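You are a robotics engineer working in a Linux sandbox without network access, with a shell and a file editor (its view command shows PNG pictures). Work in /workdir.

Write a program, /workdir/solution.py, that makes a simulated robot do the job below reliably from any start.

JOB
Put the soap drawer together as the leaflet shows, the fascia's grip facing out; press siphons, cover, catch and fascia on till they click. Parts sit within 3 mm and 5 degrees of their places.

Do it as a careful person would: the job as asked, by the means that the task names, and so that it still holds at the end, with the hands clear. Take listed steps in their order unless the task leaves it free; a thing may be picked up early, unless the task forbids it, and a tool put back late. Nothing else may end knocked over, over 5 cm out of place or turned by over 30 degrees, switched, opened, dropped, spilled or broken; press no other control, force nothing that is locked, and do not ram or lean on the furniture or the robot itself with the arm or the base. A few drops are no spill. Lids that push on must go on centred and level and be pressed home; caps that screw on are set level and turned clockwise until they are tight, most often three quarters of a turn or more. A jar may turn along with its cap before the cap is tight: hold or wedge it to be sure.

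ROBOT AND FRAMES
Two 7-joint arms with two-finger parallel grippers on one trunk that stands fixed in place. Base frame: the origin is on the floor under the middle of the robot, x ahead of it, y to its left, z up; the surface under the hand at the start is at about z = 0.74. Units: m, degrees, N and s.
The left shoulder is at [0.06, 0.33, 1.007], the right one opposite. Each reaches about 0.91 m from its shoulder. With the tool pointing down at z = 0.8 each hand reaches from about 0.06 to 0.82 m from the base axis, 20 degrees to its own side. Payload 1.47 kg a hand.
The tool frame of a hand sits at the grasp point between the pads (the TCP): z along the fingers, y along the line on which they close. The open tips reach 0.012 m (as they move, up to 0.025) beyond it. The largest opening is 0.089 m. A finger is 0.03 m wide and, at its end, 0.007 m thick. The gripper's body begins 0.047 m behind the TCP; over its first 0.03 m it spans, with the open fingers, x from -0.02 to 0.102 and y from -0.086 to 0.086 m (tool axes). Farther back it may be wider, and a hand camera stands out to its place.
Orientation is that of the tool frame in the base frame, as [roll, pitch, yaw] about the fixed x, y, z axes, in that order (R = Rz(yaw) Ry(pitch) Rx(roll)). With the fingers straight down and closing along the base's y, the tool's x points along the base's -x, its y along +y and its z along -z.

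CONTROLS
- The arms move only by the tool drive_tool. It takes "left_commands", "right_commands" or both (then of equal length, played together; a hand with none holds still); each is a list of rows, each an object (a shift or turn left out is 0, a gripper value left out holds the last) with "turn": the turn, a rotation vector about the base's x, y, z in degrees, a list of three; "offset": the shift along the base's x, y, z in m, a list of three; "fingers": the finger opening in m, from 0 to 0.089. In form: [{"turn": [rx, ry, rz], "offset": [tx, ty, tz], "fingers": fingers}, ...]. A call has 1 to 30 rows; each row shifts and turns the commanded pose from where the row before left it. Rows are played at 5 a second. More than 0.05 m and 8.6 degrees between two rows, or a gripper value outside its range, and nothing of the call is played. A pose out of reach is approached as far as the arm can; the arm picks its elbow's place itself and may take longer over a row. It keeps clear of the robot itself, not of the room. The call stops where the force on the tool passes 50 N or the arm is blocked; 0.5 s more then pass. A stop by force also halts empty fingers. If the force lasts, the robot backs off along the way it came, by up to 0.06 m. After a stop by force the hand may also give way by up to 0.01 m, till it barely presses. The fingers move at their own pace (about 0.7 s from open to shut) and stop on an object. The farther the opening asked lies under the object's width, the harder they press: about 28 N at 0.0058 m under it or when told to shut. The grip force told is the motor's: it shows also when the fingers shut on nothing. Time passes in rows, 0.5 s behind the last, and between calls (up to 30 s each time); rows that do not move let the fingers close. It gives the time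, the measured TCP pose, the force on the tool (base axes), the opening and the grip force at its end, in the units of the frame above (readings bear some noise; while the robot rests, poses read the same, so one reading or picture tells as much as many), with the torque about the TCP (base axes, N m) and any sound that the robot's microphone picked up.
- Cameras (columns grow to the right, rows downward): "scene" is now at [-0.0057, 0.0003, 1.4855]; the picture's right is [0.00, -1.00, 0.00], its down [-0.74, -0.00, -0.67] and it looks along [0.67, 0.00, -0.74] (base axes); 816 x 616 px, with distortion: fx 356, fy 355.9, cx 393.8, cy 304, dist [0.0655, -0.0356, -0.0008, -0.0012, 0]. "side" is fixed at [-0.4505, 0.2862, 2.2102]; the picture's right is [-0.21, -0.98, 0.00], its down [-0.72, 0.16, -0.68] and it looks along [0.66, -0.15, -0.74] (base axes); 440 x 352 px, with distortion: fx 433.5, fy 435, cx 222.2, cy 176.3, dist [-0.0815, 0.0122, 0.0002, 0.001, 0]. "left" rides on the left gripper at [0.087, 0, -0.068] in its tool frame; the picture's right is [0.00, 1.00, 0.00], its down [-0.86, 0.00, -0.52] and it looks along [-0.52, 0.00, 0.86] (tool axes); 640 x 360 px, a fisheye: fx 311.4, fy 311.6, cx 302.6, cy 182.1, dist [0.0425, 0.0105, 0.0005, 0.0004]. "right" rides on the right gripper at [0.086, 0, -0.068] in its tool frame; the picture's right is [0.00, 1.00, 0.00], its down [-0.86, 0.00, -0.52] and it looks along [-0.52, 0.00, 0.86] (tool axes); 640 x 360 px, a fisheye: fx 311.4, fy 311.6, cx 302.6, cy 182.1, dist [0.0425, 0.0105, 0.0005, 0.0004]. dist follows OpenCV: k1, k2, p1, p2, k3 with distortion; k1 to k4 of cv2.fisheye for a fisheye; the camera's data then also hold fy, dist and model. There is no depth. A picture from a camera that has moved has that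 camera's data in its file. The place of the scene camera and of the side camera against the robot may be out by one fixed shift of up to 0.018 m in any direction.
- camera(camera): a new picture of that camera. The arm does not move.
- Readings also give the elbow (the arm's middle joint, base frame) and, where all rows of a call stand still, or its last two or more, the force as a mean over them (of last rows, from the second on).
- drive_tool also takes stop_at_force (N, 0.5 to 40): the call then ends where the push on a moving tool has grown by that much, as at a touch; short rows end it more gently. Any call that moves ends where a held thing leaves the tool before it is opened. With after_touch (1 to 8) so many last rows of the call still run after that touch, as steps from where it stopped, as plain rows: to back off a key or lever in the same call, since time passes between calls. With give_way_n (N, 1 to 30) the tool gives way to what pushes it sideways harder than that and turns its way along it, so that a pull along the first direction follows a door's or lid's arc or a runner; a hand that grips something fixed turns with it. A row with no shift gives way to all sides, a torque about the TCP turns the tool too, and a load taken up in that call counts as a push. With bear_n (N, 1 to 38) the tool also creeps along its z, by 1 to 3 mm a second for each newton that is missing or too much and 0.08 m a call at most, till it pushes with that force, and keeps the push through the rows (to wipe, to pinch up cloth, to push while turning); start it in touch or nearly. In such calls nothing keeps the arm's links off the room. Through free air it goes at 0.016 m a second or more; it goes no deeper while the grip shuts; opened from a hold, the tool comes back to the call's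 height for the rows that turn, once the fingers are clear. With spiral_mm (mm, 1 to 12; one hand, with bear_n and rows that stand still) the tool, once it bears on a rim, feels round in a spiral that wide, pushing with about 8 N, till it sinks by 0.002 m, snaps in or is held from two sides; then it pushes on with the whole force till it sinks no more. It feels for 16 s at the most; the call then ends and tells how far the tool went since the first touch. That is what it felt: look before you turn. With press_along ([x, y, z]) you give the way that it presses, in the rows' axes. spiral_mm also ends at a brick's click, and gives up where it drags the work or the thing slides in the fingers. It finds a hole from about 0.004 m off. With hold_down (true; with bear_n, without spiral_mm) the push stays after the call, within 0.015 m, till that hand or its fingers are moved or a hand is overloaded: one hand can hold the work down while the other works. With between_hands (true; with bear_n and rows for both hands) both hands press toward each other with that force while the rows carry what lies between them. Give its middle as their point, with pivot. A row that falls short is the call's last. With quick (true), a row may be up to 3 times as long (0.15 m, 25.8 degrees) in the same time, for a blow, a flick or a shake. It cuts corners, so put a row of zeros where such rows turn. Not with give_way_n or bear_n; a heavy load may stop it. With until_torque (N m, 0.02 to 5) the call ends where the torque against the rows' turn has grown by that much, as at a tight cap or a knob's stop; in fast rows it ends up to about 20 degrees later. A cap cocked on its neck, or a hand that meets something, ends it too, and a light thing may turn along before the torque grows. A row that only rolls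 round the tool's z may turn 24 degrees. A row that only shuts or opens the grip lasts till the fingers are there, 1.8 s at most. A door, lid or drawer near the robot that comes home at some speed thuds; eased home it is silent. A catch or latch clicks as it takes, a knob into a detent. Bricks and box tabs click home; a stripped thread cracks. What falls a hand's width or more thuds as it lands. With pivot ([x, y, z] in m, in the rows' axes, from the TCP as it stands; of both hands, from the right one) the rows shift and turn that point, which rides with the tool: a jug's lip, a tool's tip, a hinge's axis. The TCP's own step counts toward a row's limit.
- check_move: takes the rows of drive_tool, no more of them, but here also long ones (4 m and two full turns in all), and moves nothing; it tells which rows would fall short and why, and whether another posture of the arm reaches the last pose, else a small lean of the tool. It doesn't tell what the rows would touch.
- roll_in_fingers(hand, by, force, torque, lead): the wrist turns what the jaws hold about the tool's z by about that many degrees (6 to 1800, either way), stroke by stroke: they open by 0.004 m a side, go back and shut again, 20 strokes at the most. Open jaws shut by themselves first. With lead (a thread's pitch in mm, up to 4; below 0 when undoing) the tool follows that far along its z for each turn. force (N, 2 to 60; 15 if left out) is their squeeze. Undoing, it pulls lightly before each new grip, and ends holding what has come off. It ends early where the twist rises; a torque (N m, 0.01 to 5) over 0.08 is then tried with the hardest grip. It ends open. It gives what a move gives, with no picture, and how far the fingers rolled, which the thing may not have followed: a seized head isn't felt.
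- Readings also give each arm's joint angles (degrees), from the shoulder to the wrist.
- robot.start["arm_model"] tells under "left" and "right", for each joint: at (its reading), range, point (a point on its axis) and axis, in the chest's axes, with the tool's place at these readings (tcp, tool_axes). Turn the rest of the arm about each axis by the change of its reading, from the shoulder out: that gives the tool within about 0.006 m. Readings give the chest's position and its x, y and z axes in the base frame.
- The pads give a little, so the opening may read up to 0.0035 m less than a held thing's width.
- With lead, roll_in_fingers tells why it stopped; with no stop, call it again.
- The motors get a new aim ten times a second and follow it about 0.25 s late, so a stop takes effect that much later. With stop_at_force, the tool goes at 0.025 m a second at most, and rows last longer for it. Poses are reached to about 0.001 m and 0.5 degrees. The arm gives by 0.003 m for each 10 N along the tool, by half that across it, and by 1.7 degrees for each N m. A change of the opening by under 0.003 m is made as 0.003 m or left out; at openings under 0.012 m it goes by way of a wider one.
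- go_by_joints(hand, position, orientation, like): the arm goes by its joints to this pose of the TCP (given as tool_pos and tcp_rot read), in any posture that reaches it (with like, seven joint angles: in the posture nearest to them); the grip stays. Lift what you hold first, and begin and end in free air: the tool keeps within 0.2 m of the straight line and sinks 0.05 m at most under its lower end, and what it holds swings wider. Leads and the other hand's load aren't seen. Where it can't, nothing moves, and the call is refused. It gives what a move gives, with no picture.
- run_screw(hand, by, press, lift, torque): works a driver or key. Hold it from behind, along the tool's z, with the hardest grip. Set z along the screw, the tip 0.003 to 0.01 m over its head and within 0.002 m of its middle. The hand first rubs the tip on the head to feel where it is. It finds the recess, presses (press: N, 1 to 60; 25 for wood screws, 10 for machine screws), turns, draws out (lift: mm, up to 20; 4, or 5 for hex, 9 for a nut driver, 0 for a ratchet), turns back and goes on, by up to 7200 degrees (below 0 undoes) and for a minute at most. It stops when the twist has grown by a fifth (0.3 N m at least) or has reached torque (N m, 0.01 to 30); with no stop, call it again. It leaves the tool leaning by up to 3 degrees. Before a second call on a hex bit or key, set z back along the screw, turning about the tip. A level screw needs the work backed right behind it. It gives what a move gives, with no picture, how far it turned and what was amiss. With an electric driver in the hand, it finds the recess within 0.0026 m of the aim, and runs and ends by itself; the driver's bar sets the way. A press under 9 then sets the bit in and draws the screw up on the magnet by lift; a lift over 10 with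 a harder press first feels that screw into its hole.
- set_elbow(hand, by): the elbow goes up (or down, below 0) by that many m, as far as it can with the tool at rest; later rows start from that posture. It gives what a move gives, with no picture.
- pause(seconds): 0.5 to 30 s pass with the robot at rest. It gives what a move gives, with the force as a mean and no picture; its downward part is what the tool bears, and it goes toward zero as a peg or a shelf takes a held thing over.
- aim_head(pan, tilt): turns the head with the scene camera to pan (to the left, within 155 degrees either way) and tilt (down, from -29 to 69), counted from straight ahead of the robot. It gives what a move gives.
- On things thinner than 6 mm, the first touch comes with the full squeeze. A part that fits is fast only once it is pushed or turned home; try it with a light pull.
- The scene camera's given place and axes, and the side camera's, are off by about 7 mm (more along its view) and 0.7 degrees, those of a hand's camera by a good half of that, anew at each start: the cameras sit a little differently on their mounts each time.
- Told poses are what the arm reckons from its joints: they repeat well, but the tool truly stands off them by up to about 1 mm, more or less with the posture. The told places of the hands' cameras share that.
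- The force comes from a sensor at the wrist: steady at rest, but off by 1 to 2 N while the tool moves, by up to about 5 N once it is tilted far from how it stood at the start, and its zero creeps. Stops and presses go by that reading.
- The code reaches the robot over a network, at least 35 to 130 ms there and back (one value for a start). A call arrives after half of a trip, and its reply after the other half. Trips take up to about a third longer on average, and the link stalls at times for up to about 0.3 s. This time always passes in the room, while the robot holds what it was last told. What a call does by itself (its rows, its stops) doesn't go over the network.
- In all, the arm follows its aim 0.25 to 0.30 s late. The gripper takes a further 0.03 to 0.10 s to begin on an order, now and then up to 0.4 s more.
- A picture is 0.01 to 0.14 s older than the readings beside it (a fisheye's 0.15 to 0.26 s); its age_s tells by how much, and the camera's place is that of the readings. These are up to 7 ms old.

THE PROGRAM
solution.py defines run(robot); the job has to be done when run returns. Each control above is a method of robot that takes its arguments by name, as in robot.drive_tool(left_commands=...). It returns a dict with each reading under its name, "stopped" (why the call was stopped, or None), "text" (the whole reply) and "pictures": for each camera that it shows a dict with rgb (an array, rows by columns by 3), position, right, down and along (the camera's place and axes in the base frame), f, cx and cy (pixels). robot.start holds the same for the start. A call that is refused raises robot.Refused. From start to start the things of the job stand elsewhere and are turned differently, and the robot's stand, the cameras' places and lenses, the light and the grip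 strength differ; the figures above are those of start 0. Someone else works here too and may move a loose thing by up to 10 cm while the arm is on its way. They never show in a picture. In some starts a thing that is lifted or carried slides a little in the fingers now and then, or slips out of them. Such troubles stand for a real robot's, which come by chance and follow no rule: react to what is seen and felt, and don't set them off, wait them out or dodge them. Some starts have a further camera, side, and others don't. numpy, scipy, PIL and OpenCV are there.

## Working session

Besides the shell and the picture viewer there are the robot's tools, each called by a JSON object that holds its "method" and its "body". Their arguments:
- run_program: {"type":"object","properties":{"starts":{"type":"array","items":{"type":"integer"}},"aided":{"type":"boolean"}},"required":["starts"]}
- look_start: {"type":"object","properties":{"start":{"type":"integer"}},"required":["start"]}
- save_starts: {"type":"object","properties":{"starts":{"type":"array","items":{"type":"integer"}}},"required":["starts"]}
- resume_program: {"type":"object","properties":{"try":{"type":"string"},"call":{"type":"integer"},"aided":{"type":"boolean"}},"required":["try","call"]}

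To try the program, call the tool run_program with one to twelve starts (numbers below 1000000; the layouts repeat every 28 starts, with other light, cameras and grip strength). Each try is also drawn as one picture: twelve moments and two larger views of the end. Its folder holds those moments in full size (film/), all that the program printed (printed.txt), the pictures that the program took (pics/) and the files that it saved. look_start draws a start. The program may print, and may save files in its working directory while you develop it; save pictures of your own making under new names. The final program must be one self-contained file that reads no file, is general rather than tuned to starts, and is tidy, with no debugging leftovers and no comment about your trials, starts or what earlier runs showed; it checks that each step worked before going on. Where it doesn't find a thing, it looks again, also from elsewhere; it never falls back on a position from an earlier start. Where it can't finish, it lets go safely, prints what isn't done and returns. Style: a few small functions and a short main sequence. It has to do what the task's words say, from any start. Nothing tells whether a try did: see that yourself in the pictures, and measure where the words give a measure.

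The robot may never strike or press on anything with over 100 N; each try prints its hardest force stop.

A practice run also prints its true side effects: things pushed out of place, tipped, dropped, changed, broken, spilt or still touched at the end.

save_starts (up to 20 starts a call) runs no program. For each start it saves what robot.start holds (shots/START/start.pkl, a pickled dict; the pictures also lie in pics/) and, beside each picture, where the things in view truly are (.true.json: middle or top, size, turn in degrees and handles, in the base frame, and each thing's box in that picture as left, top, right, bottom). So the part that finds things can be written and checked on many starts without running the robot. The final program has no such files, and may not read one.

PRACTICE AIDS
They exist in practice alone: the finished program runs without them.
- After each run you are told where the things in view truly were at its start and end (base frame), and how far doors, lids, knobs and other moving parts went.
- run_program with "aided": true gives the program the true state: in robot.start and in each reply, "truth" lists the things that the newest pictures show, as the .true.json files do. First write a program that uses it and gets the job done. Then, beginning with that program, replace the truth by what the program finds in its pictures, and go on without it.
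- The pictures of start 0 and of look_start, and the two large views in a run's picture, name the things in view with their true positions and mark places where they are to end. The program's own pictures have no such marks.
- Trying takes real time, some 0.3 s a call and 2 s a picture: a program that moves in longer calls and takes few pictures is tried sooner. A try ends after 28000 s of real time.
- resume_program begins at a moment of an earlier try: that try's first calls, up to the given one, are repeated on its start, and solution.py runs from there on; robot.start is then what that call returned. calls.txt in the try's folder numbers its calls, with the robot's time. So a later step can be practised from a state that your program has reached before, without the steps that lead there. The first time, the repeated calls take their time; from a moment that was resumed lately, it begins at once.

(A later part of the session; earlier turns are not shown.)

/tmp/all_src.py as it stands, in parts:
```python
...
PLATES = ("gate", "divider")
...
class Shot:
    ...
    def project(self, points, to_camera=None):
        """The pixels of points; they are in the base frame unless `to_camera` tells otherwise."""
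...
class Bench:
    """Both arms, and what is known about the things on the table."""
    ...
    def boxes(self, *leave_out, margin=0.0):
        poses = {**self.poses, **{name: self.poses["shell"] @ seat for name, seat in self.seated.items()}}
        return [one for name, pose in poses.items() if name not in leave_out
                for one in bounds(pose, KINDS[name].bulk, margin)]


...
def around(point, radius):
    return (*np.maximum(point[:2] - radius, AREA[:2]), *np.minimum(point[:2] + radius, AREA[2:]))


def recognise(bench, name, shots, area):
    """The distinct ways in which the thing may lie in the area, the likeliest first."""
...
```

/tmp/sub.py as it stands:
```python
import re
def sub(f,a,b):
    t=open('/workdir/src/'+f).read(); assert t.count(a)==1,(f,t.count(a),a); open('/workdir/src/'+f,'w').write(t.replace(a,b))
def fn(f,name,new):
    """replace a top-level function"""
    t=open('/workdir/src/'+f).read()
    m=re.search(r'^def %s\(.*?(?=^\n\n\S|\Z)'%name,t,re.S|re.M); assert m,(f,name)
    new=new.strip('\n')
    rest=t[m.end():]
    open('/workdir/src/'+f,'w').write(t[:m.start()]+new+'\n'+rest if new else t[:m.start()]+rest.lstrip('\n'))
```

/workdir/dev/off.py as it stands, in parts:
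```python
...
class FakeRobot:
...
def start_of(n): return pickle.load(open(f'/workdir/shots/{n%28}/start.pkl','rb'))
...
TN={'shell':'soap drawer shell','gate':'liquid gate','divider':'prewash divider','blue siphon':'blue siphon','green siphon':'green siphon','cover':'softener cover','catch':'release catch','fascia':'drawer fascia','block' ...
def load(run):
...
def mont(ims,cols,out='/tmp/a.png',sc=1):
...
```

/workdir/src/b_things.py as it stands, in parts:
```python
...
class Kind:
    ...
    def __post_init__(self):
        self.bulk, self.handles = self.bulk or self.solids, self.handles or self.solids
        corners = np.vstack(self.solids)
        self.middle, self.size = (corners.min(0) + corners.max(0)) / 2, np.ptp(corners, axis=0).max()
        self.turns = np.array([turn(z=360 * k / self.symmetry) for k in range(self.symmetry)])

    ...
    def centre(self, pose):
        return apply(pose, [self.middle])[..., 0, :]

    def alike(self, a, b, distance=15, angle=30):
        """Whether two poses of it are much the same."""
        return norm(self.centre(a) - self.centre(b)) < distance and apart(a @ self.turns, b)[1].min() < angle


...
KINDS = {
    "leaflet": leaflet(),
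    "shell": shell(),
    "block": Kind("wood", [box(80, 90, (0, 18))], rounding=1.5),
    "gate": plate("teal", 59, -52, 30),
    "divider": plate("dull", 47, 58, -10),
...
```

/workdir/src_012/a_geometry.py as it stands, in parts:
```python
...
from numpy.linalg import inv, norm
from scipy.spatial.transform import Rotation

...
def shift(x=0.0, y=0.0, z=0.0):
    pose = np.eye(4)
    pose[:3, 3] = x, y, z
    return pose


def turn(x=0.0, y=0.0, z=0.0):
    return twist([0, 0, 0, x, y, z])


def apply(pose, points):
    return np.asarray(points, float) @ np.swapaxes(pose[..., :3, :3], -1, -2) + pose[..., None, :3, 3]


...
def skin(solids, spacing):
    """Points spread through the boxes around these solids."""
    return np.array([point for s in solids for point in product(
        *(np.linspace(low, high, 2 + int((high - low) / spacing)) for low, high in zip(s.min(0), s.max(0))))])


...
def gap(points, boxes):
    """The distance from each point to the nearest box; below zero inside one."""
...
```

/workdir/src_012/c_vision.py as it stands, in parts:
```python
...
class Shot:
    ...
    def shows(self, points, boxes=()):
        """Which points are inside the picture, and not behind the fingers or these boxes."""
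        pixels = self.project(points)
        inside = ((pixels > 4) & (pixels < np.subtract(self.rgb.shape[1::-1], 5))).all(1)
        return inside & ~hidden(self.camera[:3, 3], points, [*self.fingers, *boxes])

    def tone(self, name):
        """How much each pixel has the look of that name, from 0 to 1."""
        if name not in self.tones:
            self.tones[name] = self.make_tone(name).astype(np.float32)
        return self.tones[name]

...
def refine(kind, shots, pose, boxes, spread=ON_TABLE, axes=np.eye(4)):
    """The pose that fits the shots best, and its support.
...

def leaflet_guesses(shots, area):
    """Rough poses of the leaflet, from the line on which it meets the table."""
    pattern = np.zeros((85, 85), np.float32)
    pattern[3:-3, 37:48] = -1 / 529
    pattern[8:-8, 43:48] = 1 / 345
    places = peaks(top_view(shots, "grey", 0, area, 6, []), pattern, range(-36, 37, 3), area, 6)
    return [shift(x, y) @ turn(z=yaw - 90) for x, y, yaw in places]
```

```bash
cd /workdir; for d in runs/013_*; do echo "== $d"; grep -E "Failed|DROPPED|CASE|TIP|AFTER|stopped" $d/log.txt | grep -v "clear way" | sed 's/^\[ *\([0-9]*\)|c[0-9]*|\(p[0-9]*\)\]/\2/; s/siphon//g; s/true//g' | awk '/DROPPED/{w=$4; if($3=="green"||$3=="blue")w=$4; next} {print substr($0,1,190)}' | grep -v "^p[0-9]* TIPPED" | sed 's/CASE \([a-z]*\) *\[[^]]*\]/\1/' | tr '\n' ';' | cut -c1-1150; echo; done
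```

```text
== runs/013_start59
p16     left drive_tool stopped: None ['heard: snap'];p22     left drive_tool stopped: None ['heard: snap'];p28 divider (524 287 3 y9 t88) (520 66 26 y66 t0);p33 gate (423 53 7 y-114 t88) (520 66 26 y66 t0);p34 TIP right [-5.5  1.5 49.7] (401.5 -327.7 232.8 | -58.0 0.0 90.0);p35 !! Failed: the right hand did not arrive: stopped in row 3 (right hand): the force on the tool changed by as much as was asked; the commanded pose now lies on the row's line, as far alon;p43 catch (798 56 12 y109 t90) (532 70 26 y67 t0);p48 cover (562 56 65 y69 t0) (532 70 26 y67 t0);p49 TIP right [-83.5 -32.3  48.9] (366.5 -77.8 174.2 | 75.0 0.0 -90.0);

== runs/013_start62
p15 !! Failed: the green  slipped out of the fingers (419.9 590.2 240.1 | -179.9 0.1 0.1) (472.2 -222.9 114.4 | -150.8 -9.1 62.3);p26     right drive_tool stopped: None ['heard: snap'];p33 !! Failed: the blue  slipped out of the fingers (382.7 31.6 141.0 | 179.6 0.0 114.0) (420.0 -590.3 240.1 | -179.7 0.3 0.1);p38     left drive_tool stopped: None ['heard: snap'];p44 divider (672 -101 23 y-165 t90) (410 121 26 y-96 t0);p49 gate (570 201 3 y-130 t88) (410 121 26 y-96 t0);p50 TIP right [17.5  1.5 49.7] (398.5 -238.1 232.8 | -58.0 0.0 90.0);p51 !! Failed: the right hand did not arrive: stopped in row 3 (right hand): the force on the tool changed by as much as was asked; the commanded pose now lies on the row's line, as far alon;p59 catch (499 111 13 y159 t90) (418 130 26 y-95 t0);p64 cover (406 68 24 y85 t128) (418 130 26 y-95 t0);p65 TIP right [83.5 39.  49.7] (536.5 -219.5 204.9 | -61.7 -26.9 -76.3);p66 !! Failed: the right hand did not arrive: stopped in row 4 (right hand): the force on the tool changed by as much as was asked; the commanded pose now lies on the row's line, as far alon;p77 fascia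 (493 168 64 y-96 t90) (418 130 26 y-

== runs/013_start64
p20     right drive_tool stopped: None ['heard: snap'];p29 blue (356 -86 22 y97 t0) (432 -128 26 y63 t0);p34 divider (618 145 3 y-74 t88) (432 -128 26 y63 t0);p37 TIP left [-5.5  1.5 49.7] (551.5 322.3 232.8 | -58.0 0.0 -90.0);p38 !! Failed: the left hand did not arrive: stopped in row 3 (left hand): the force on the tool changed by as much as was asked; the commanded pose now lies on the row's line, as far along ;p45 !! Failed: the fingers missed the catch;p50 cover (387 -61 65 y-131 t0) (450 -135 26 y63 t0);p51 TIP right [83.5  7.7 48.9] (516.1 -365.9 174.2 | 72.8 -28.9 -98.5);p52 !! Failed: the fingers missed the shell;p63 fascia (602 -247 11 y60 t87) (451 -137 26 y64 t0);

== runs/013_start66
p21     right drive_tool stopped: None ['heard: snap'];p29 blue (532 119 22 y-160 t0) (455 105 26 y63 t0);p37 gate (472 85 40 y-30 t21) (455 105 26 y63 t0);p38 TIP right [-5.5  1.5 49.7] (448.5 -322.3 232.8 | 58.0 -0.0 -90.0);p39 !! Failed: the right hand did not arrive: it fell short;p47 catch (377 188 18 y144 t90) (437 137 26 y61 t0);p49 !! Failed: the right hand did not arrive: it fell short;p49 !! Failed: the right hand did not arrive: it fell short;p50 TIP right [-83.5 -32.3  48.9] (466.6 -85.9 174.2 | 72.8 28.9 -81.5);

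== runs/013_start68
p16     right drive_tool stopped: None ['heard: snap'];p48 !! Failed: the blue  could not be put in place;p53 divider (644 160 3 y-116 t88) (453 0 26 y96 t0);p60 gate (611 151 6 y136 t91) (453 0 26 y96 t0);p61 TIP right [-5.5  1.5 49.7] (401.5 -377.7 232.8 | -58.0 0.0 90.0);p62 !! Failed: the right hand did not arrive: stopped in row 3 (right hand): the force on the tool changed by as much as was asked; the commanded pose now lies on the row's line, as far alon;p67     right drive_tool stopped: None ['heard: thud'];p70 catch (369 -174 13 y-113 t0) (463 6 26 y97 t0);p75 cover (489 -43 17 y95 t180) (463 7 26 y97 t0);p76 TIP left [-83.5   2.3  48.9] (520.4 341.6 174.2 | 72.8 -28.9 -98.5);p77 !! Failed: the fingers missed the shell;p85     right drive_tool stopped: None ['heard: thud'];p88 fascia (531 -182 36 y53 t0) (460 9 26 y98 t0);

== runs/013_start69
p20     right drive_tool stopped: None ['heard: snap'];p32 blue (379 3 18 y1 t0) (480 43 26 y179 t0);p37 divider (691 447 3 y34 t88) (480 43 26 y179 t0);p42 gate (532 91 7 y180 t88) (480 43 26 y179 t0);p43 TIP right [-5.5  1.5 49.7] (398.5 -222.3 232.8 | 58.0 -0.0 -90.0);p44 !! Failed: the right hand did not arrive: it fell short;p50     right drive_tool stopped: None ['heard: thud'];p53 catch (429 79 16 y87 t90) (479 62 26 y179 t0);p58 cover (466 -111 39 y-26 t29) (479 62 26 y179 t0);p59 TIP right [-83.5   2.3  48.9] (474.2 -124.9 174.2 | 72.8 28.9 -81.5);

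== runs/013_start74
p22 green (532 10 22 y-11 t0) (522 23 26 y2 t0);p33 blue (480 89 22 y-33 t0) (522 23 26 y2 t0);p38 divider (638 240 3 y-124 t88) (522 23 26 y2 t0);p46 gate (649 209 6 y145 t90) (522 23 26 y2 t0);p47 TIP right [-5.5  1.5 49.7] (398.5 -222.3 232.8 | 58.0 -0.0 -90.0);p48 !! Failed: the right hand did not arrive: it fell short;p56 catch (579 -7 17 y168 t0) (527 17 26 y2 t0);p61 cover (533 -22 49 y168 t40) (527 17 26 y2 t0);p62 TIP right [83.5  7.7 48.9] (478.5 -182.4 174.2 | 72.8 28.9 -81.5);p63 !! Failed: the right hand did not arrive: stopped in row 8 (right hand): the force on the tool changed by as much as was asked; the commanded pose now lies on the row's line, as far alon;p74 fascia (472 -3 98 y23 t16) (525 20 26 y2 t0);

== runs/013_start75
p22 green (504 82 18 y140 t0) (510 -50 26 y118 t0);p27     left drive_tool stopped: None ['heard: snap'];p33 divider (573 349 3 y120 t88) (512 -51 26 y118 t0);p39 gate (536 -47 52 y38 t76) (512 -51 26 y118 t0);p40 TIP left [17.5  1.5 49.7] (398.5 311.9 232.8 | -58.0 0.0 90.0);p41     left drive_tool stopped: stopped in row 3 (left hand): the force on the tool passed its limit at 50 N (the readings are from after the  ;p41 !! Failed: the left hand did not arrive: stopped in row 3 (left hand): the force on the tool passed its limit at 50 N (the readings are from after the stop); the commanded pose is now th;p49 catch (438 -75 17 y118 t0) (513 -54 26 y118 t0);p54 cover (498 -122 25 y118 t22) (513 -54 26 y118 t0);p55 TIP left [83.5  7.7 48.9] (483.5 487.6 174.2 | 75.0 0.0 -90.0);p56 !! Failed: the fingers missed the shell;p67 fascia (541 -128 88 y127 t0) (514 -52 26 y120 t0);

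== runs/013_start76
p21 green (364 150 16 y-178 t90) (408 90 26 y-86 t0);p29 blue (395 81 16 y80 t96) (408 90 26 y-86 t0);p34 divider (451 143 31 y174 t136) (408 90 26 y-86 t0);p41 gate (641 238 29 y-166 t90) (408 90 26 y-86 t0);p42 TIP right [17.5  1.5 49.7] (457.3 -123.0 232.8 | 54.2 25.1 -73.0);p43 !! Failed: the right hand did not arrive: stopped in row 2 (right hand): the force on the tool changed by as much as was asked; the commanded pose now lies on the row's line, as far alon;p52 catch (494 92 16 y6 t90) (411 94 26 y-86 t0);p57 cover (380 47 65 y-106 t0) (411 94 26 y-86 t0);p58 TIP right [83.5 39.  49.7] (583.5 -328.4 204.9 | -65.0 0.0 -90.0);p59     right drive_tool stopped: None ['heard: thud'];p59     right drive_tool stopped: None ['heard: thud, thud'];p61 cover (548 -324 13 y-25 t0) (409 98 26 y-85 t0);p65 AFTER green (-6 -919 -728 y114 t90) blue (413 -288 10 y159 t90) divider(502 -252 3 y-45 t88) gate(641 238 29 y-166 t90) cover(548 -324 13 y-25 t0) catch(423 -349 9 y-165 t90);p73     right drive_tool stopped: None ['heard: thud'];p76 fascia (463 -133 36 y-149 t0) (409 98 26 y-85 t0);

== runs/013_start78
p21 green (485 -115 28 y123 t0) (439 -86 26 y-116 t0);p24 !! Failed: the fingers missed the blue ;p31 gate (451 -27 56 y-116 t63) (439 -86 26 y-116 t0);p32 TIP left [-5.5  1.5 49.7] (401.5 272.3 232.8 | -58.0 0.0 90.0);p33 !! Failed: the left hand did not arrive: it fell short;p38     right drive_tool stopped: None ['heard: thud'];p41 catch (589 -143 9 y-88 t90) (435 -86 26 y-116 t0);p46 cover (544 -105 65 y36 t0) (435 -86 26 y-116 t0);p47 TIP right [-83.5   2.3  48.9] (520.4 -358.4 174.2 | 72.8 -28.9 -98.5);p48 !! Failed: the fingers missed the shell;p60 fascia (636 -388 12 y-128 t90) (437 -87 26 y-115 t0);

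== runs/013_start79
p21 green (524 -19 44 y-32 t60) (548 10 26 y138 t0);p29     left drive_tool stopped: None ['heard: snap'];p35 divider (457 521 3 y16 t88) (550 8 26 y138 t0);p40 gate (464 323 15 y-34 t75) (550 8 26 y138 t0);p41 TIP right [-5.5  1.5 49.7] (548.5 -322.3 232.8 | 58.0 -0.0 -90.0);p42 !! Failed: the right hand did not arrive: it fell short;p50 catch (501 -40 17 y146 t0) (554 17 26 y138 t0);p55 cover (557 72 65 y-61 t0) (554 17 26 y138 t0);p56 TIP right [-83.5   2.3  48.9] (483.5 -153.8 174.2 | 75.0 0.0 -90.0);

== runs/013_start82
p18     right drive_tool stopped: None ['heard: snap'];p30 blue (605 -32 24 y77 t135) (599 0 26 y-167 t0);p35 divider (560 -93 30 y103 t42) (599 0 26 y-167 t0);p42 gate (729 -42 21 y-67 t53) (599 0 26 y-167 t0);p43 TIP left [17.5  1.5 49.7] (401.5 388.1 232.8 | 58.0 -0.0 -90.0);p44 !! Failed: the left hand did not arrive: stopped in row 3 (left hand): the force on the tool changed by as much as was asked; the commanded pose now lies on the row's line, as far along ;p52 catch (590 3 17 y-7 t0) (605 -6 26 y-167 t0);p54 !! Failed: the cover slipped out of the fingers (419.9 590.6 240.5 | -179.8 -0.1 -0.1) (561.8 -307.5 124.0 | -180.0 0.3 -140.3);p55 TIP left [-83.5 -32.3  48.9] (483.5 127.8 174.2 | -75.0 0.0 90.0);
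```

```bash
cd /workdir; grep -n -A14 "DONE green" runs/013_start68/log.txt | cut -c1-200; grep -m2 -B1 -A6 "check_move" runs/013_start68/replies.txt | head -20
```

```text
38:[200|c105|p17] DONE green siphon  true(399 0 27 y-120 t0) true(453 0 26 y96 t0)
39-[212|c111|p18]   see blue siphon s0.88 e0.0 up0 (915.5 193.8) y-72 sure true(917 194 10 y-162 t90)
40-[212|c111|p18] MOVE blue siphon l c5.2 lean 58>32 w20 g1.4 at(560,390)
41-[225|c113|p18] !! Failed: the left hand finds no clear way
42-[231|c117|p19]   see shell s0.86 e0.0 up1 (441.0 -0.4) y96 sure true(453 0 26 y96 t0)
43-[237|c121|p20]   see blue siphon s0.80 e0.0 up0 (916.0 194.3) y-72 sure true(917 194 10 y-162 t90)
44-[237|c121|p20] MOVE blue siphon l c5.1 lean 58>32 w20 g1.4 at(410,180)
45-[250|c123|p20] !! Failed: the left hand finds no clear way
46-[257|c127|p21]   see shell s0.86 e0.0 up1 (440.9 -0.7) y96 sure true(453 0 26 y96 t0)
47-[263|c131|p22]   see blue siphon s0.83 e0.0 up0 (915.7 194.2) y-72 sure true(917 194 10 y-162 t90)
48-[263|c131|p22] MOVE blue siphon l c5.1 lean 58>32 w20 g1.4 at(410,180)
49-[276|c133|p22] !! Failed: the left hand finds no clear way
50-[282|c137|p23]   see shell s0.88 e0.0 up1 (441.4 -1.6) y97 sure true(453 0 26 y96 t0)
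51-[294|c143|p24]   see blue siphon s0.88 e0.0 up0 (915.4 194.2) y-72 sure true(917 194 10 y-162 t90)
52-[294|c143|p24] MOVE blue siphon l c5.0 lean 58>32 w20 g1.4 at(410,180)
```

```bash
cd /workdir/dev; cat > cases.py <<'EOF'
exec(open('/workdir/dev/off.py').read())
def cases(pattern='013_*'):
    out=[]
    for d in sorted(glob.glob('/workdir/runs/'+pattern)):
        S=load(d); i=0
        while i<len(S):
            c=S[i].log.get('case')
            if not c: i+=1; continue
            j=i
            while j<len(S) and S[j].log.get('case') and S[j].log['case'][0]==c[0] and np.allclose(S[j].log['case'][1],c[1]): j+=1
            shots=S[i:j]; name='fascia' if c[0]=='side' else c[0]
            tr=[o for s in shots for o in (s.log['truth'] or []) if o['name']==TN.get(name,name)]
            b=Bench(FakeRobot(start_of(int(d.split('start')[1])))); b.poses=dict(shots[0].log['poses']); b.seated=dict(shots[0].log['seated'])
            out.append(dict(id='%s.%d'%(d.split('start')[1],i),tag=c[0],name=name,target=c[1],shots=shots,truth=tr[-1] if tr else None,bench=b)); i=j
    return out
def tc(c): return np.array(c['truth']['centre'])*1000-(0,0,740)
def crop(s,p,w=210,h=160):
    x,y=np.clip(s.project(np.array([p]))[0]-(w/2,h/2),0,(640-w,360-h)).astype(int)
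    return s.rgb[y:y+h,x:x+w].copy()
EOF
cat > /tmp/t.py <<'EOF'
exec(open('/workdir/dev/cases.py').read())
C=[c for c in cases() if c['truth']]
ims=[]
for c in C:
    if c['name']!='fascia' and tc(c)[2]>13.5 or c['name'] in PLATES and tc(c)[2]>4 or c['name']=='catch' and c['id'][:2] in('62',):
        im=np.uint8(crop(c['shots'][0],tc(c))); cv2.putText(im,c['id']+' '+c['name'][:5],(2,12),0,0.45,(255,255,0),1); ims.append(im)
print(len(C),len(ims)); mont(ims,7)
EOF
python3 - < /tmp/t.py
```

```text
68 42
```

View /tmp/a.png

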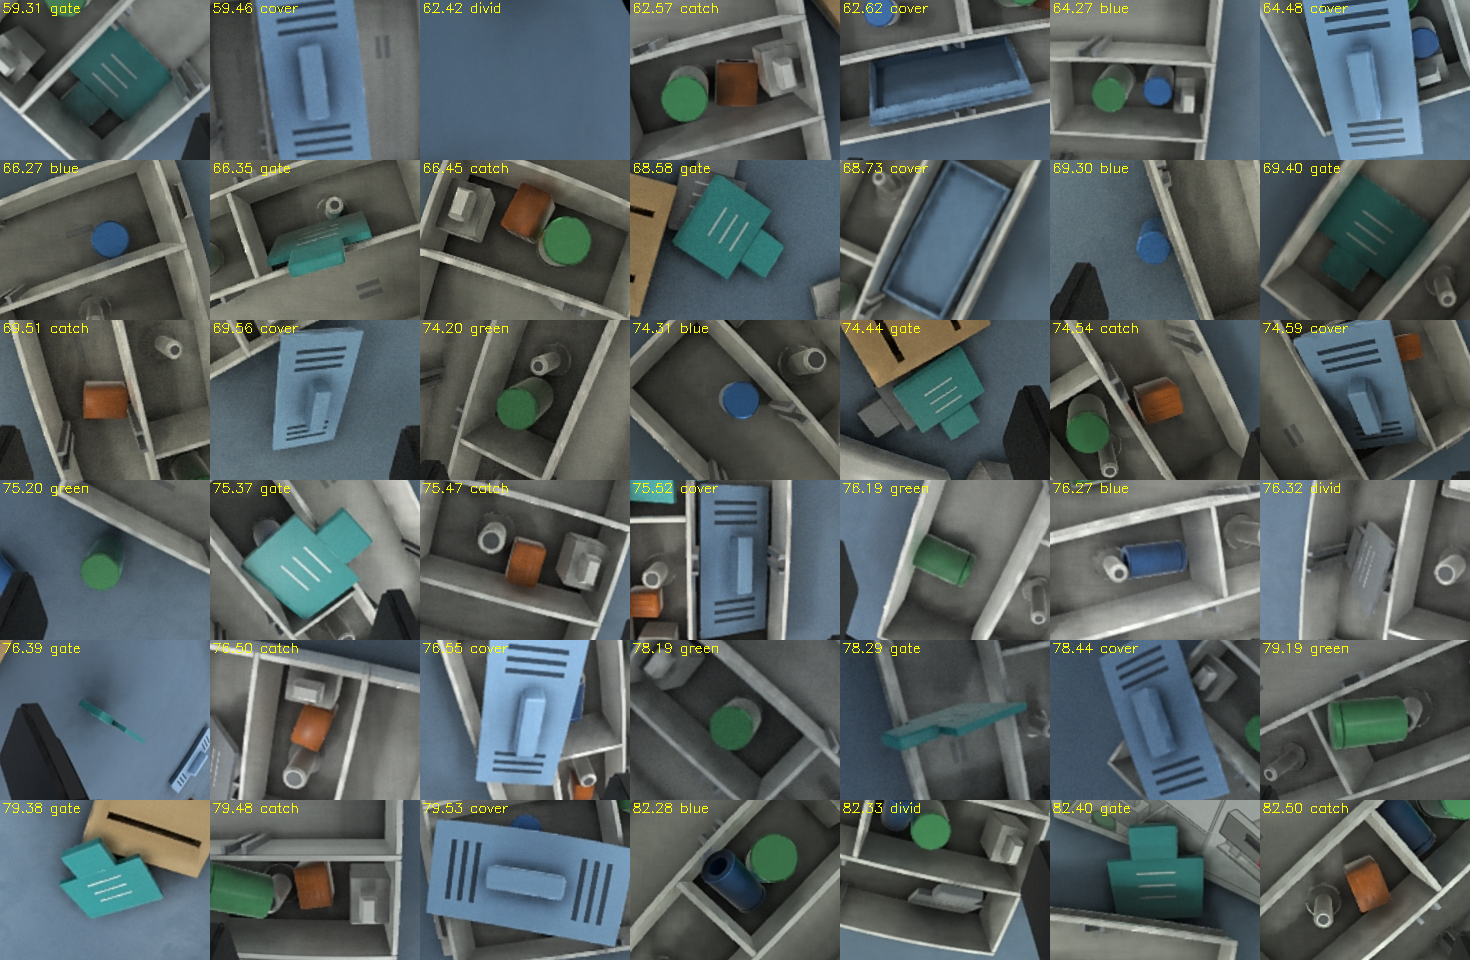

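```bash
cd /workdir/dev; cat > /tmp/e1.py <<'EOF'
exec(open('/tmp/sub.py').read())
sub('c_vision.py','''def leaflet_guesses(''','''def filling(kind, shots, points, boxes):
    """For each point, how much it has the thing's tone in the shots that show it."""
    shown = np.array([shot.shows(points, boxes) for shot in shots])
    pixels = [np.clip(shot.project(points), 0, np.subtract(shot.rgb.shape[1::-1], 1)).round().astype(int) for shot in shots]
    tones = np.array([shot.tone(kind.tone)[rows, columns] for shot, (columns, rows) in zip(shots, np.swapaxes(pixels, 1, 2))])
    return ((shown * tones).sum(0) + 0.1) / (shown.sum(0) + 0.4)


def tumbled_guesses(kind, shots, area, boxes):
    """Rough poses of a thing that may lie anyhow: many random ones climb till they are filled with its tone."""
    cell, dice = np.clip(kind.size / 25, 2.5, 5), np.random.default_rng(0)
    corner, shape = np.array([*area[:2], -cell]), np.ceil(np.divide([*np.subtract(area[2:], area[:2]), 130], cell)).astype(int)
    points = corner + cell * np.indices(shape).reshape(3, -1).T
    volume = np.where((gap(points, boxes) > -1) & (points[:, 2] > -1), filling(kind, shots, points, boxes), -1).reshape(shape)
    body = kind.core - kind.middle
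    weights = np.maximum(ndimage.gaussian_filter(volume, kind.size / 8 / cell).ravel(), 0) ** 8 + 1e-12
    places, spins = dice.choice(points, 400, p=weights / weights.sum()), Rotation.random(400, dice).as_matrix()
    for spread in np.geomspace(1, 0.08, 14):
        steps = spread * dice.normal(size=(2, 12, 400, 3)) * (np.arange(12) > 0)[:, None, None]
        tried = places + 0.15 * kind.size * steps[0], Rotation.from_rotvec(0.5 * np.vstack(steps[1])).as_matrix().reshape(12, 400, 3, 3) @ spins
        cells = (body @ np.swapaxes(tried[1], -1, -2) + tried[0][:, :, None] - corner) / cell
        scores = ndimage.map_coordinates(volume, np.moveaxis(cells, -1, 0), order=1).mean(-1)
        places, spins = (one[scores.argmax(0), np.arange(400)] for one in tried)
    found = []
    for i in np.argsort(-scores.max(0)):
        pose = shift(*places[i]) @ turn(*Rotation.from_matrix(spins[i]).as_rotvec(degrees=True)) @ shift(*-kind.middle)
        if len(found) < 10 and not any(kind.alike(pose, other, 8, 20) for other in found):
            found.append(pose)
    return found


def leaflet_guesses(''')
sub('b_things.py','''        self.turns =''','''        self.core = skin([solid - 1.5 * np.sign(solid - solid.mean(0)) for solid in self.solids], self.size / 4)
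        self.core = self.core[norm(self.core[:, :2], axis=1) < (corners[:, 0].max() if self.symmetry > 2 else np.inf)]
        self.turns =''')
sub('a_geometry.py','''from scipy.spatial''','''from scipy import ndimage
from scipy.spatial''')
EOF
python3 /tmp/e1.py; cat > t_tumble.py <<'EOF'
exec(open('/workdir/dev/cases.py').read())
C=[c for c in cases(sys.argv[1]) if c['truth'] and c['tag']!='side' and len(c['shots'])==3]
ims=[]
for c in C:
    k,b,shots=KINDS[c['name']],c['bench'],c['shots']; t=time.time()
    area=around(c['target'],90+k.size/2); boxes=b.boxes(c['name'],margin=0.5)
    reg=recognise(b,c['name'],shots,area)
    G=tumbled_guesses(k,shots,area,boxes); t1=time.time()-t
    R=[refine(k,shots,g,boxes,(3,3,3,6,6,6)) for g in G]
    i=int(np.argmax([r[1] for r in R])); p,s=R[i]
    fill=filling(k,shots,apply(p,k.core),boxes).mean()
    print('%-6s %-7s'%(c['id'],c['name'][:7]),'true',tc(c).round(),'t%3.0f'%c['truth']['tilt'],'| reg',('%.2f d%.0f'%(reg[0].support,norm(k.centre(reg[0].pose)-tc(c))) if reg else '-'),'| #%d s%.2f f%.2f d%.1f t%.0f'%(i,s,fill,norm(k.centre(p)-tc(c)),np.degrees(np.arccos(p[2,2]))),'%.0fs %.0fs'%(t1,time.time()-t),flush=True)
EOF
(python3 - "013_start[56]*" < t_tumble.py > /tmp/o1 2>&1 & python3 - "013_start[78]*" < t_tumble.py > /tmp/o2 2>&1; wait; cat /tmp/o1 /tmp/o2)
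```

```text
Still running in the background as job /tmp/bash_jobs.1000/833bd2ad2fbf (pid 5533).
```

```bash
ps aux | grep -v grep | grep python | head; echo; tail -n 40 /tmp/o1; echo; tail -n 40 /tmp/o2; wc -l /workdir/src/*.py
```

```text
59.26  divider true [524. 287.   3.] t 88 | reg 0.21 d222 | #6 s0.19 f0.57 d45.0 t160 32s 34s
59.31  gate    true [423.  53.   7.] t 88 | reg - | #2 s0.25 f0.38 d33.7 t17 28s 30s
59.41  catch   true [798.  56.  12.] t 90 | reg - | #7 s0.28 f0.39 d293.8 t151 23s 23s
59.46  cover   true [562.  56.  65.] t  0 | reg - | #5 s0.64 f0.52 d17.7 t152 12s 14s
62.42  divider true [ 672. -101.   23.] t 90 | reg - | #5 s0.33 f0.35 d216.3 t91 24s 26s
62.47  gate    true [570. 201.   3.] t 88 | reg 0.20 d9 | #0 s0.74 f0.68 d1.8 t89 22s 24s
62.57  catch   true [499. 111.  13.] t 90 | reg 0.69 d2 | #4 s0.09 f0.46 d87.1 t110 23s 24s
62.62  cover   true [406.  68.  24.] t128 | reg - | #8 s0.07 f0.55 d110.1 t100 9s 10s
62.75  fascia  true [493. 168.  64.] t 90 | reg 0.43 d73 | #5 s0.70 f0.73 d1.7 t90 8s 9s
64.27  blue si true [356. -86.  22.] t  0 | reg 0.32 d5 | #9 s0.64 f0.40 d7.4 t23 23s 24s
64.32  divider true [618. 145.   3.] t 88 | reg - | #6 s0.45 f0.75 d268.7 t153 27s 29s
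64.48  cover   true [387. -61.  65.] t  0 | reg - | #6 s0.20 f0.56 d15.1 t29 4s 5s
64.61  fascia  true [ 602. -247.   11.] t 87 | reg 0.96 d2 | #1 s0.14 f0.69 d139.7 t11 9s 11s
66.27  blue si true [532. 119.  22.] t  0 | reg 0.51 d4 | #2 s0.55 f0.65 d2.3 t177 33s 34s
66.35  gate    true [472.  85.  40.] t 21 | reg - | #0 s0.40 f0.55 d2.2 t18 27s 29s
66.45  catch   true [377. 188.  18.] t 90 | reg 0.24 d14 | #0 s0.24 f0.39 d10.3 t165 24s 25s
68.51  divider true [644. 160.   3.] t 88 | reg 0.68 d0 | #0 s0.78 f0.74 d1.2 t89 30s 32s
68.58  gate    true [611. 151.   6.] t 91 | reg - | #0 s0.78 f0.75 d1.1 t92 20s 23s
68.68  catch   true [ 369. -174.   13.] t  0 | reg 0.76 d1 | #6 s0.45 f0.62 d8.1 t16 25s 26s
68.73  cover   true [489. -43.  17.] t180 | reg - | #0 s0.35 f0.51 d43.0 t90 11s 13s
68.86  fascia  true [ 531. -182.   36.] t  0 | reg 0.85 d1 | #2 s0.91 f0.70 d1.7 t0 6s 7s
69.30  blue si true [379.   3.  18.] t  0 | reg 0.67 d1 | #9 s0.69 f0.74 d4.6 t179 20s 21s
69.35  divider true [691. 447.   3.] t 88 | reg - | #5 s0.28 f0.65 d45.4 t35 23s 25s
69.40  gate    true [532.  91.   7.] t 88 | reg - | #4 s0.29 f0.48 d17.5 t94 26s 28s
69.51  catch   true [429.  79.  16.] t 90 | reg 0.63 d4 | #1 s0.61 f0.58 d2.2 t168 20s 21s
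69.56  cover   true [ 466. -111.   39.] t 29 | reg 0.29 d27 | #0 s0.34 f0.60 d13.6 t114 9s 10s

74.20  green s true [532.  10.  22.] t  0 | reg 0.59 d4 | #2 s0.53 f0.68 d4.6 t164 26s 27s
74.31  blue si true [480.  89.  22.] t  0 | reg 0.59 d4 | #9 s0.62 f0.61 d2.7 t175 24s 25s
74.36  divider true [638. 240.   3.] t 88 | reg 0.72 d1 | #9 s0.72 f0.72 d1.2 t89 24s 26s
74.44  gate    true [649. 209.   6.] t 90 | reg 0.26 d9 | #0 s0.78 f0.64 d1.5 t90 27s 29s
74.54  catch   true [579.  -7.  17.] t  0 | reg 0.60 d5 | #1 s0.65 f0.61 d2.3 t172 17s 18s
74.59  cover   true [533. -22.  49.] t 40 | reg - | #2 s0.38 f0.64 d35.1 t74 5s 7s
74.72  fascia  true [472.  -3.  98.] t 16 | reg 0.28 d133 | #5 s0.22 f0.64 d40.4 t23 9s 10s
75.20  green s true [504.  82.  18.] t  0 | reg 0.63 d1 | #4 s0.62 f0.74 d6.2 t4 17s 18s
75.31  divider true [573. 349.   3.] t 88 | reg 0.67 d2 | #6 s0.25 f0.71 d20.7 t90 31s 33s
75.37  gate    true [536. -47.  52.] t 76 | reg - | #3 s0.24 f0.56 d7.7 t104 26s 27s
75.47  catch   true [438. -75.  17.] t  0 | reg 0.50 d5 | #3 s0.53 f0.54 d4.4 t164 24s 25s
75.52  cover   true [ 498. -122.   25.] t 22 | reg 0.29 d12 | #8 s0.21 f0.50 d83.1 t108 5s 7s
75.65  fascia  true [ 541. -128.   88.] t  0 | reg 0.36 d150 | #1 s0.66 f0.70 d1.6 t0 8s 10s
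76.19  green s true [364. 150.  16.] t 90 | reg 0.70 d4 | #3 s0.64 f0.57 d1.5 t92 31s 32s
76.27  blue si true [395.  81.  16.] t 96 | reg 0.54 d6 | #8 s0.61 f0.41 d1.7 t81 23s 24s
76.32  divider true [451. 143.  31.] t136 | reg - | #1 s0.20 f0.73 d15.2 t13 20s 22s
76.39  gate    true [641. 238.  29.] t 90 | reg - | #0 s0.27 f0.28 d136.3 t79 24s 26s
76.50  catch   true [494.  92.  16.] t 90 | reg 0.65 d4 | #4 s0.62 f0.48 d1.0 t96 23s 24s
76.55  cover   true [380.  47.  65.] t  0 | reg - | #9 s0.59 f0.65 d2.1 t0 4s 6s
76.74  fascia  true [ 463. -133.   36.] t  0 | reg 0.57 d0 | #2 s0.66 f0.71 d1.7 t0 7s 8s
78.19  green s true [ 485. -115.   28.] t  0 | reg - | #3 s0.42 f0.58 d18.9 t162 24s 25s
78.29  gate    true [451. -27.  56.] t 63 | reg - | #5 s0.21 f0.49 d6.3 t76 25s 27s
78.39  catch   true [ 589. -143.    9.] t 90 | reg 0.74 d1 | #1 s0.59 f0.78 d3.8 t163 20s 20s
78.44  cover   true [ 544. -105.   65.] t  0 | reg - | #8 s0.57 f0.67 d0.4 t2 6s 8s
78.58  fascia  true [ 636. -388.   12.] t 90 | reg 0.82 d1 | #6 s0.94 f0.73 d1.7 t90 9s 10s
79.19  green s true [524. -19.  44.] t 60 | reg 0.21 d26 | #9 s0.65 f0.72 d1.6 t127 26s 27s
79.33  divider true [457. 521.   3.] t 88 | reg - | #4 s0.67 f0.41 d119.9 t139 24s 26s
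79.38  gate    true [464. 323.  15.] t 75 | reg 0.26 d12 | #9 s0.80 f0.58 d1.0 t76 18s 20s
79.48  catch   true [501. -40.  17.] t  0 | reg 0.60 d5 | #1 s0.65 f0.57 d3.0 t13 10s 10s
79.53  cover   true [557.  72.  65.] t  0 | reg - | #5 s0.43 f0.58 d27.8 t124 3s 4s
82.28  blue si true [605. -32.  24.] t135 | reg 0.38 d14 | #4 s0.37 f0.49 d1.8 t164 10s 10s
82.33  divider true [560. -93.  30.] t 42 | reg - | #5 s0.26 f0.65 d6.2 t33 12s 13s
82.40  gate    true [729. -42.  21.] t 53 | reg - | #1 s0.29 f0.51 d12.8 t8 11s 12s
82.50  catch   true [590.   3.  17.] t  0 | reg 0.44 d5 | #2 s0.60 f0.55 d2.9 t8 10s 10s
  107 /workdir/src/a_geometry.py
  100 /workdir/src/b_things.py
  323 /workdir/src/c_vision.py
  186 /workdir/src/d_arm.py
  171 /workdir/src/e_travel.py
  196 /workdir/src/f_find.py
  263 /workdir/src/g_plan.py
  292 /workdir/src/h_job.py
 1638 total
```

```bash
cd /workdir; cat src/a_geometry.py src/b_things.py
```

```text
"""Assemble the soap drawer with two arms and their hand cameras.

Lengths are in mm and angles in degrees. Poses are 4 x 4 matrices in the base
frame, lowered so that the table top is z = 0. A part's own frame has its origin
under its middle and the axes of the shell it is seated in: x across, y to the back.
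"""
from dataclasses import dataclass, field, replace
from itertools import islice, product

import cv2
import numpy as np
from numpy.linalg import inv, norm
from scipy import ndimage
from scipy.spatial.transform import Rotation


class Failed(Exception):
    """A step did not work out; the caller may try it in another way."""


# ---------------------------------------------------------------- geometry

def twist(v):
    """The pose made of a shift v[:3] and a rotation vector v[3:]."""
    pose = np.eye(4)
    pose[:3, :3] = Rotation.from_rotvec(np.radians(v[3:6])).as_matrix()
    pose[:3, 3] = v[:3]
    return pose


def shift(x=0.0, y=0.0, z=0.0):
    pose = np.eye(4)
    pose[:3, 3] = x, y, z
    return pose


def turn(x=0.0, y=0.0, z=0.0):
    return twist([0, 0, 0, x, y, z])


def apply(pose, points):
    return np.asarray(points, float) @ np.swapaxes(pose[..., :3, :3], -1, -2) + pose[..., None, :3, 3]


def unit(v):
    return v / (norm(v, axis=-1, keepdims=True) + 1e-12)


def difference(a, b):
    """The shift and the rotation vector, in base axes, that lead from pose a to pose b."""
    spin = Rotation.from_matrix(b[..., :3, :3] @ np.swapaxes(a[..., :3, :3], -1, -2))
    return b[..., :3, 3] - a[..., :3, 3], spin.as_rotvec(degrees=True)


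def apart(a, b):
    """How far apart two poses are, as (distance, angle)."""
    return tuple(norm(part, axis=-1) for part in difference(a, b))


def box(x, y, z):
    """The corners of a box; each argument is a pair of limits, or a size about zero."""
    spans = [s if np.ndim(s) else (-s / 2, s / 2) for s in (x, y, z)]
    return np.array(list(product(*spans)), float)


def rod(diameter, z):
    angles = np.linspace(0, 2 * np.pi, 24, endpoint=False)
    return np.array([(diameter / 2 * np.cos(a), diameter / 2 * np.sin(a), h) for a in angles for h in z])


def skin(solids, spacing):
    """Points spread through the boxes around these solids."""
    return np.array([point for s in solids for point in product(
        *(np.linspace(low, high, 2 + int((high - low) / spacing)) for low, high in zip(s.min(0), s.max(0))))])


def bounds(pose, solids, margin=0.0):
    """Solids as the boxes that the tests below take: (inverse pose, low corner, high corner)."""
    return [(inv(pose), s.min(0) - margin, s.max(0) + margin) for s in solids]


def gap(points, boxes):
    """The distance from each point to the nearest box; below zero inside one."""
    nearest = np.full(points.shape[:-1], 1e3)
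    for to_box, low, high in boxes:
        local = points @ to_box[:3, :3].T + to_box[:3, 3]
        out = np.maximum(low - local, local - high)
        nearest = np.minimum(nearest, norm(np.maximum(out, 0), axis=-1) + np.minimum(out.max(-1), 0))
    return nearest


def hidden(eye, points, boxes):
    """Whether a box lies on the line from the eye to each point."""
    hit = np.zeros(len(points), bool)
    for to_box, low, high in boxes:
        start = apply(to_box, np.atleast_2d(eye))
        ray = apply(to_box, points) - start + 1e-9
        a, b = (low - start) / ray, (high - start) / ray
        hit |= np.maximum(np.minimum(a, b).max(1), 0) < np.minimum(np.maximum(a, b).min(1), 1)
    return hit


def ramp(value, low, high):
    return np.clip((value - low) / (high - low), 0, 1)


DOWN = turn(y=180)


# ---------------------------------------------------------------- the things

UPRIGHT = np.eye(4)
ON_FRONT, ON_SIDE, ON_HEAD = turn(x=90), turn(y=90), turn(x=180)
RIM = 51


@dataclass
class Kind:
    """What a thing looks like, how it can lie, how it is gripped and where it belongs."""
    tone: str                                       # the picture channel in which it stands out
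    solids: list                                    # convex pieces
    rests: list = field(default_factory=lambda: [UPRIGHT])
    symmetry: int = 2                               # how many turns about its z leave it the same
    rounding: float = 0.0                           # radius of its edges
    outlined: bool = True                           # whether its silhouette is of use
    faces: list = field(default_factory=list)       # flat shapes: (corners, +1 in tone or -1 not)
    holes: list = field(default_factory=list)       # dark openings: (middle, normal, half sizes)
    bulk: list = None                               # the boxes to keep clear of, if not the solids
    handles: list = None                            # where to grip it, if not by its solids; the last is best
    pinch: int = 0                                  # the axis along which the fingers best close
    depth: float = 15.0                             # how far they reach down its handle
    seat: tuple = None                              # its place in the shell
    clicks: bool = True

    def __post_init__(self):
        self.bulk, self.handles = self.bulk or self.solids, self.handles or self.solids
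        corners = np.vstack(self.solids)
        self.middle, self.size = (corners.min(0) + corners.max(0)) / 2, np.ptp(corners, axis=0).max()
        self.core = skin([solid - 1.5 * np.sign(solid - solid.mean(0)) for solid in self.solids], self.size / 4)
        self.core = self.core[norm(self.core[:, :2], axis=1) < (corners[:, 0].max() if self.symmetry > 2 else np.inf)]
        self.turns = np.array([turn(z=360 * k / self.symmetry) for k in range(self.symmetry)])

    def resting(self, rest, x=0.0, y=0.0, yaw=0.0):
        """Its pose when it lies in this way on the table, its middle over (x, y)."""
        middle, lowest = apply(rest, [self.middle])[0], apply(rest, np.vstack(self.solids))[:, 2].min()
        return shift(x, y) @ turn(z=yaw) @ shift(-middle[0], -middle[1], -lowest) @ rest

    def centre(self, pose):
        return apply(pose, [self.middle])[..., 0, :]

    def alike(self, a, b, distance=15, angle=30):
        """Whether two poses of it are much the same."""
        return norm(self.centre(a) - self.centre(b)) < distance and apart(a @ self.turns, b)[1].min() < angle


def siphon(tone, diameter, bore, y):
    body = np.vstack([rod(diameter, (0, 34.5)), rod(diameter - 3, (36.5,))])
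    return Kind(tone, [body], [ON_FRONT, UPRIGHT, ON_HEAD], symmetry=24, seat=(6, y, 9),
                holes=[((0, 0, 0), (0, 0, -1), (bore / 2, bore / 2, 0))])


def plate(tone, width, x, y):
    marks = [(box(24, (side, side), (z - 0.8, z + 0.8)), -1) for side in (-2, 2) for z in (18, 27, 36)]
    return Kind(tone, [box(width, 4, (2.5, 46)), box(28, 6, (46, 67.3))], [ON_FRONT], faces=marks, seat=(x, y, 4),
                clicks=False)


def leaflet():
    steps = [box(424, (38 * k, 152), (0, 66 * k + 66)) for k in range(4)]
    return Kind("grey", [apply(turn(x=-30), box(424, (0, 3), (0, 305)))], symmetry=1, bulk=steps)


def shell():
    walls = [((x - 1.5, x + 1.5), 214) for x in (-83.5, -20.5, 32.5, 83.5)]
    walls += [(x, (y - 1.5, y + 1.5)) for x, y in ((170, -108.5), (170, 108.5), ((-19, 31), 1.5))]
    fittings = [box(170, 220, (0, 3)), box(170, (-134, -110), (0, 33)), box((-8, 20), (82, 110), (0, RIM))]
    fittings += [box((x - 2, x + 2), (y - 6, y + 6), (0, 48)) for x, y in ((-80, 30), (-24, 30), (36, -10), (80, -10))]
    fittings += [box((0, 12), (y - 6, y + 6), (0, 38)) for y in (-52, 42)]
    handles = [box(*wall, (0, RIM)) for wall in (((-85, -82), (-35, 5)), ((82, 85), (5, 45)), walls[-1])]
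    return Kind("rim", [box(170, 220, (0, RIM))], symmetry=1, outlined=False, handles=handles, pinch=1, depth=30,
                faces=[(box(*wall, (RIM, RIM)), 1) for wall in walls],
                bulk=[*fittings, *(box(*wall, (0, RIM)) for wall in walls)])


def cover():
    stripes = [(box(34, (y - 1.5, y + 1.5), (10, 10)), -1) for y in (-44, -37, -30, 30, 37, 44)]
    return Kind("pale", [box(55, 111, (0, 10)), box(12, 40, (10, 26))], outlined=False, depth=12,
                faces=[(box(55, 111, (10, 10)), 1), *stripes], seat=(6, -53.5, 44))


KINDS = {
    "leaflet": leaflet(),
    "shell": shell(),
    "block": Kind("wood", [box(80, 90, (0, 18))], rounding=1.5),
    "gate": plate("teal", 59, -52, 30),
    "divider": plate("dull", 47, 58, -10),
    "cover": cover(),
    "fascia": Kind("white", [box(190, 22, (0, 72))], [turn(x=87), UPRIGHT], symmetry=1, rounding=3, pinch=1, depth=17,
                   holes=[((x, 0, 0), (0, 0, -1), (10.5, 3.5, 0)) for x in (-55, 55)], seat=(0, -123, 5)),
    "green siphon": siphon("green", 24, 15, 42),
    "blue siphon": siphon("blue", 20, 11, -52),
    "catch": Kind("orange", [box(24, 18, (0, 25))], [ON_FRONT, UPRIGHT, ON_HEAD, ON_SIDE], rounding=1, depth=9,
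                  holes=[((0, 0, 0), (0, 0, -1), (7.5, 4.5, 0))], seat=(6, 95, 38.5)),
}
ORDER = ["green siphon", "blue siphon", "divider", "gate", "cover", "catch", "fascia"]
PLATES = ("gate", "divider")
SLOTS = [shift(0, y, 4) for y in (-22, 22)]
```

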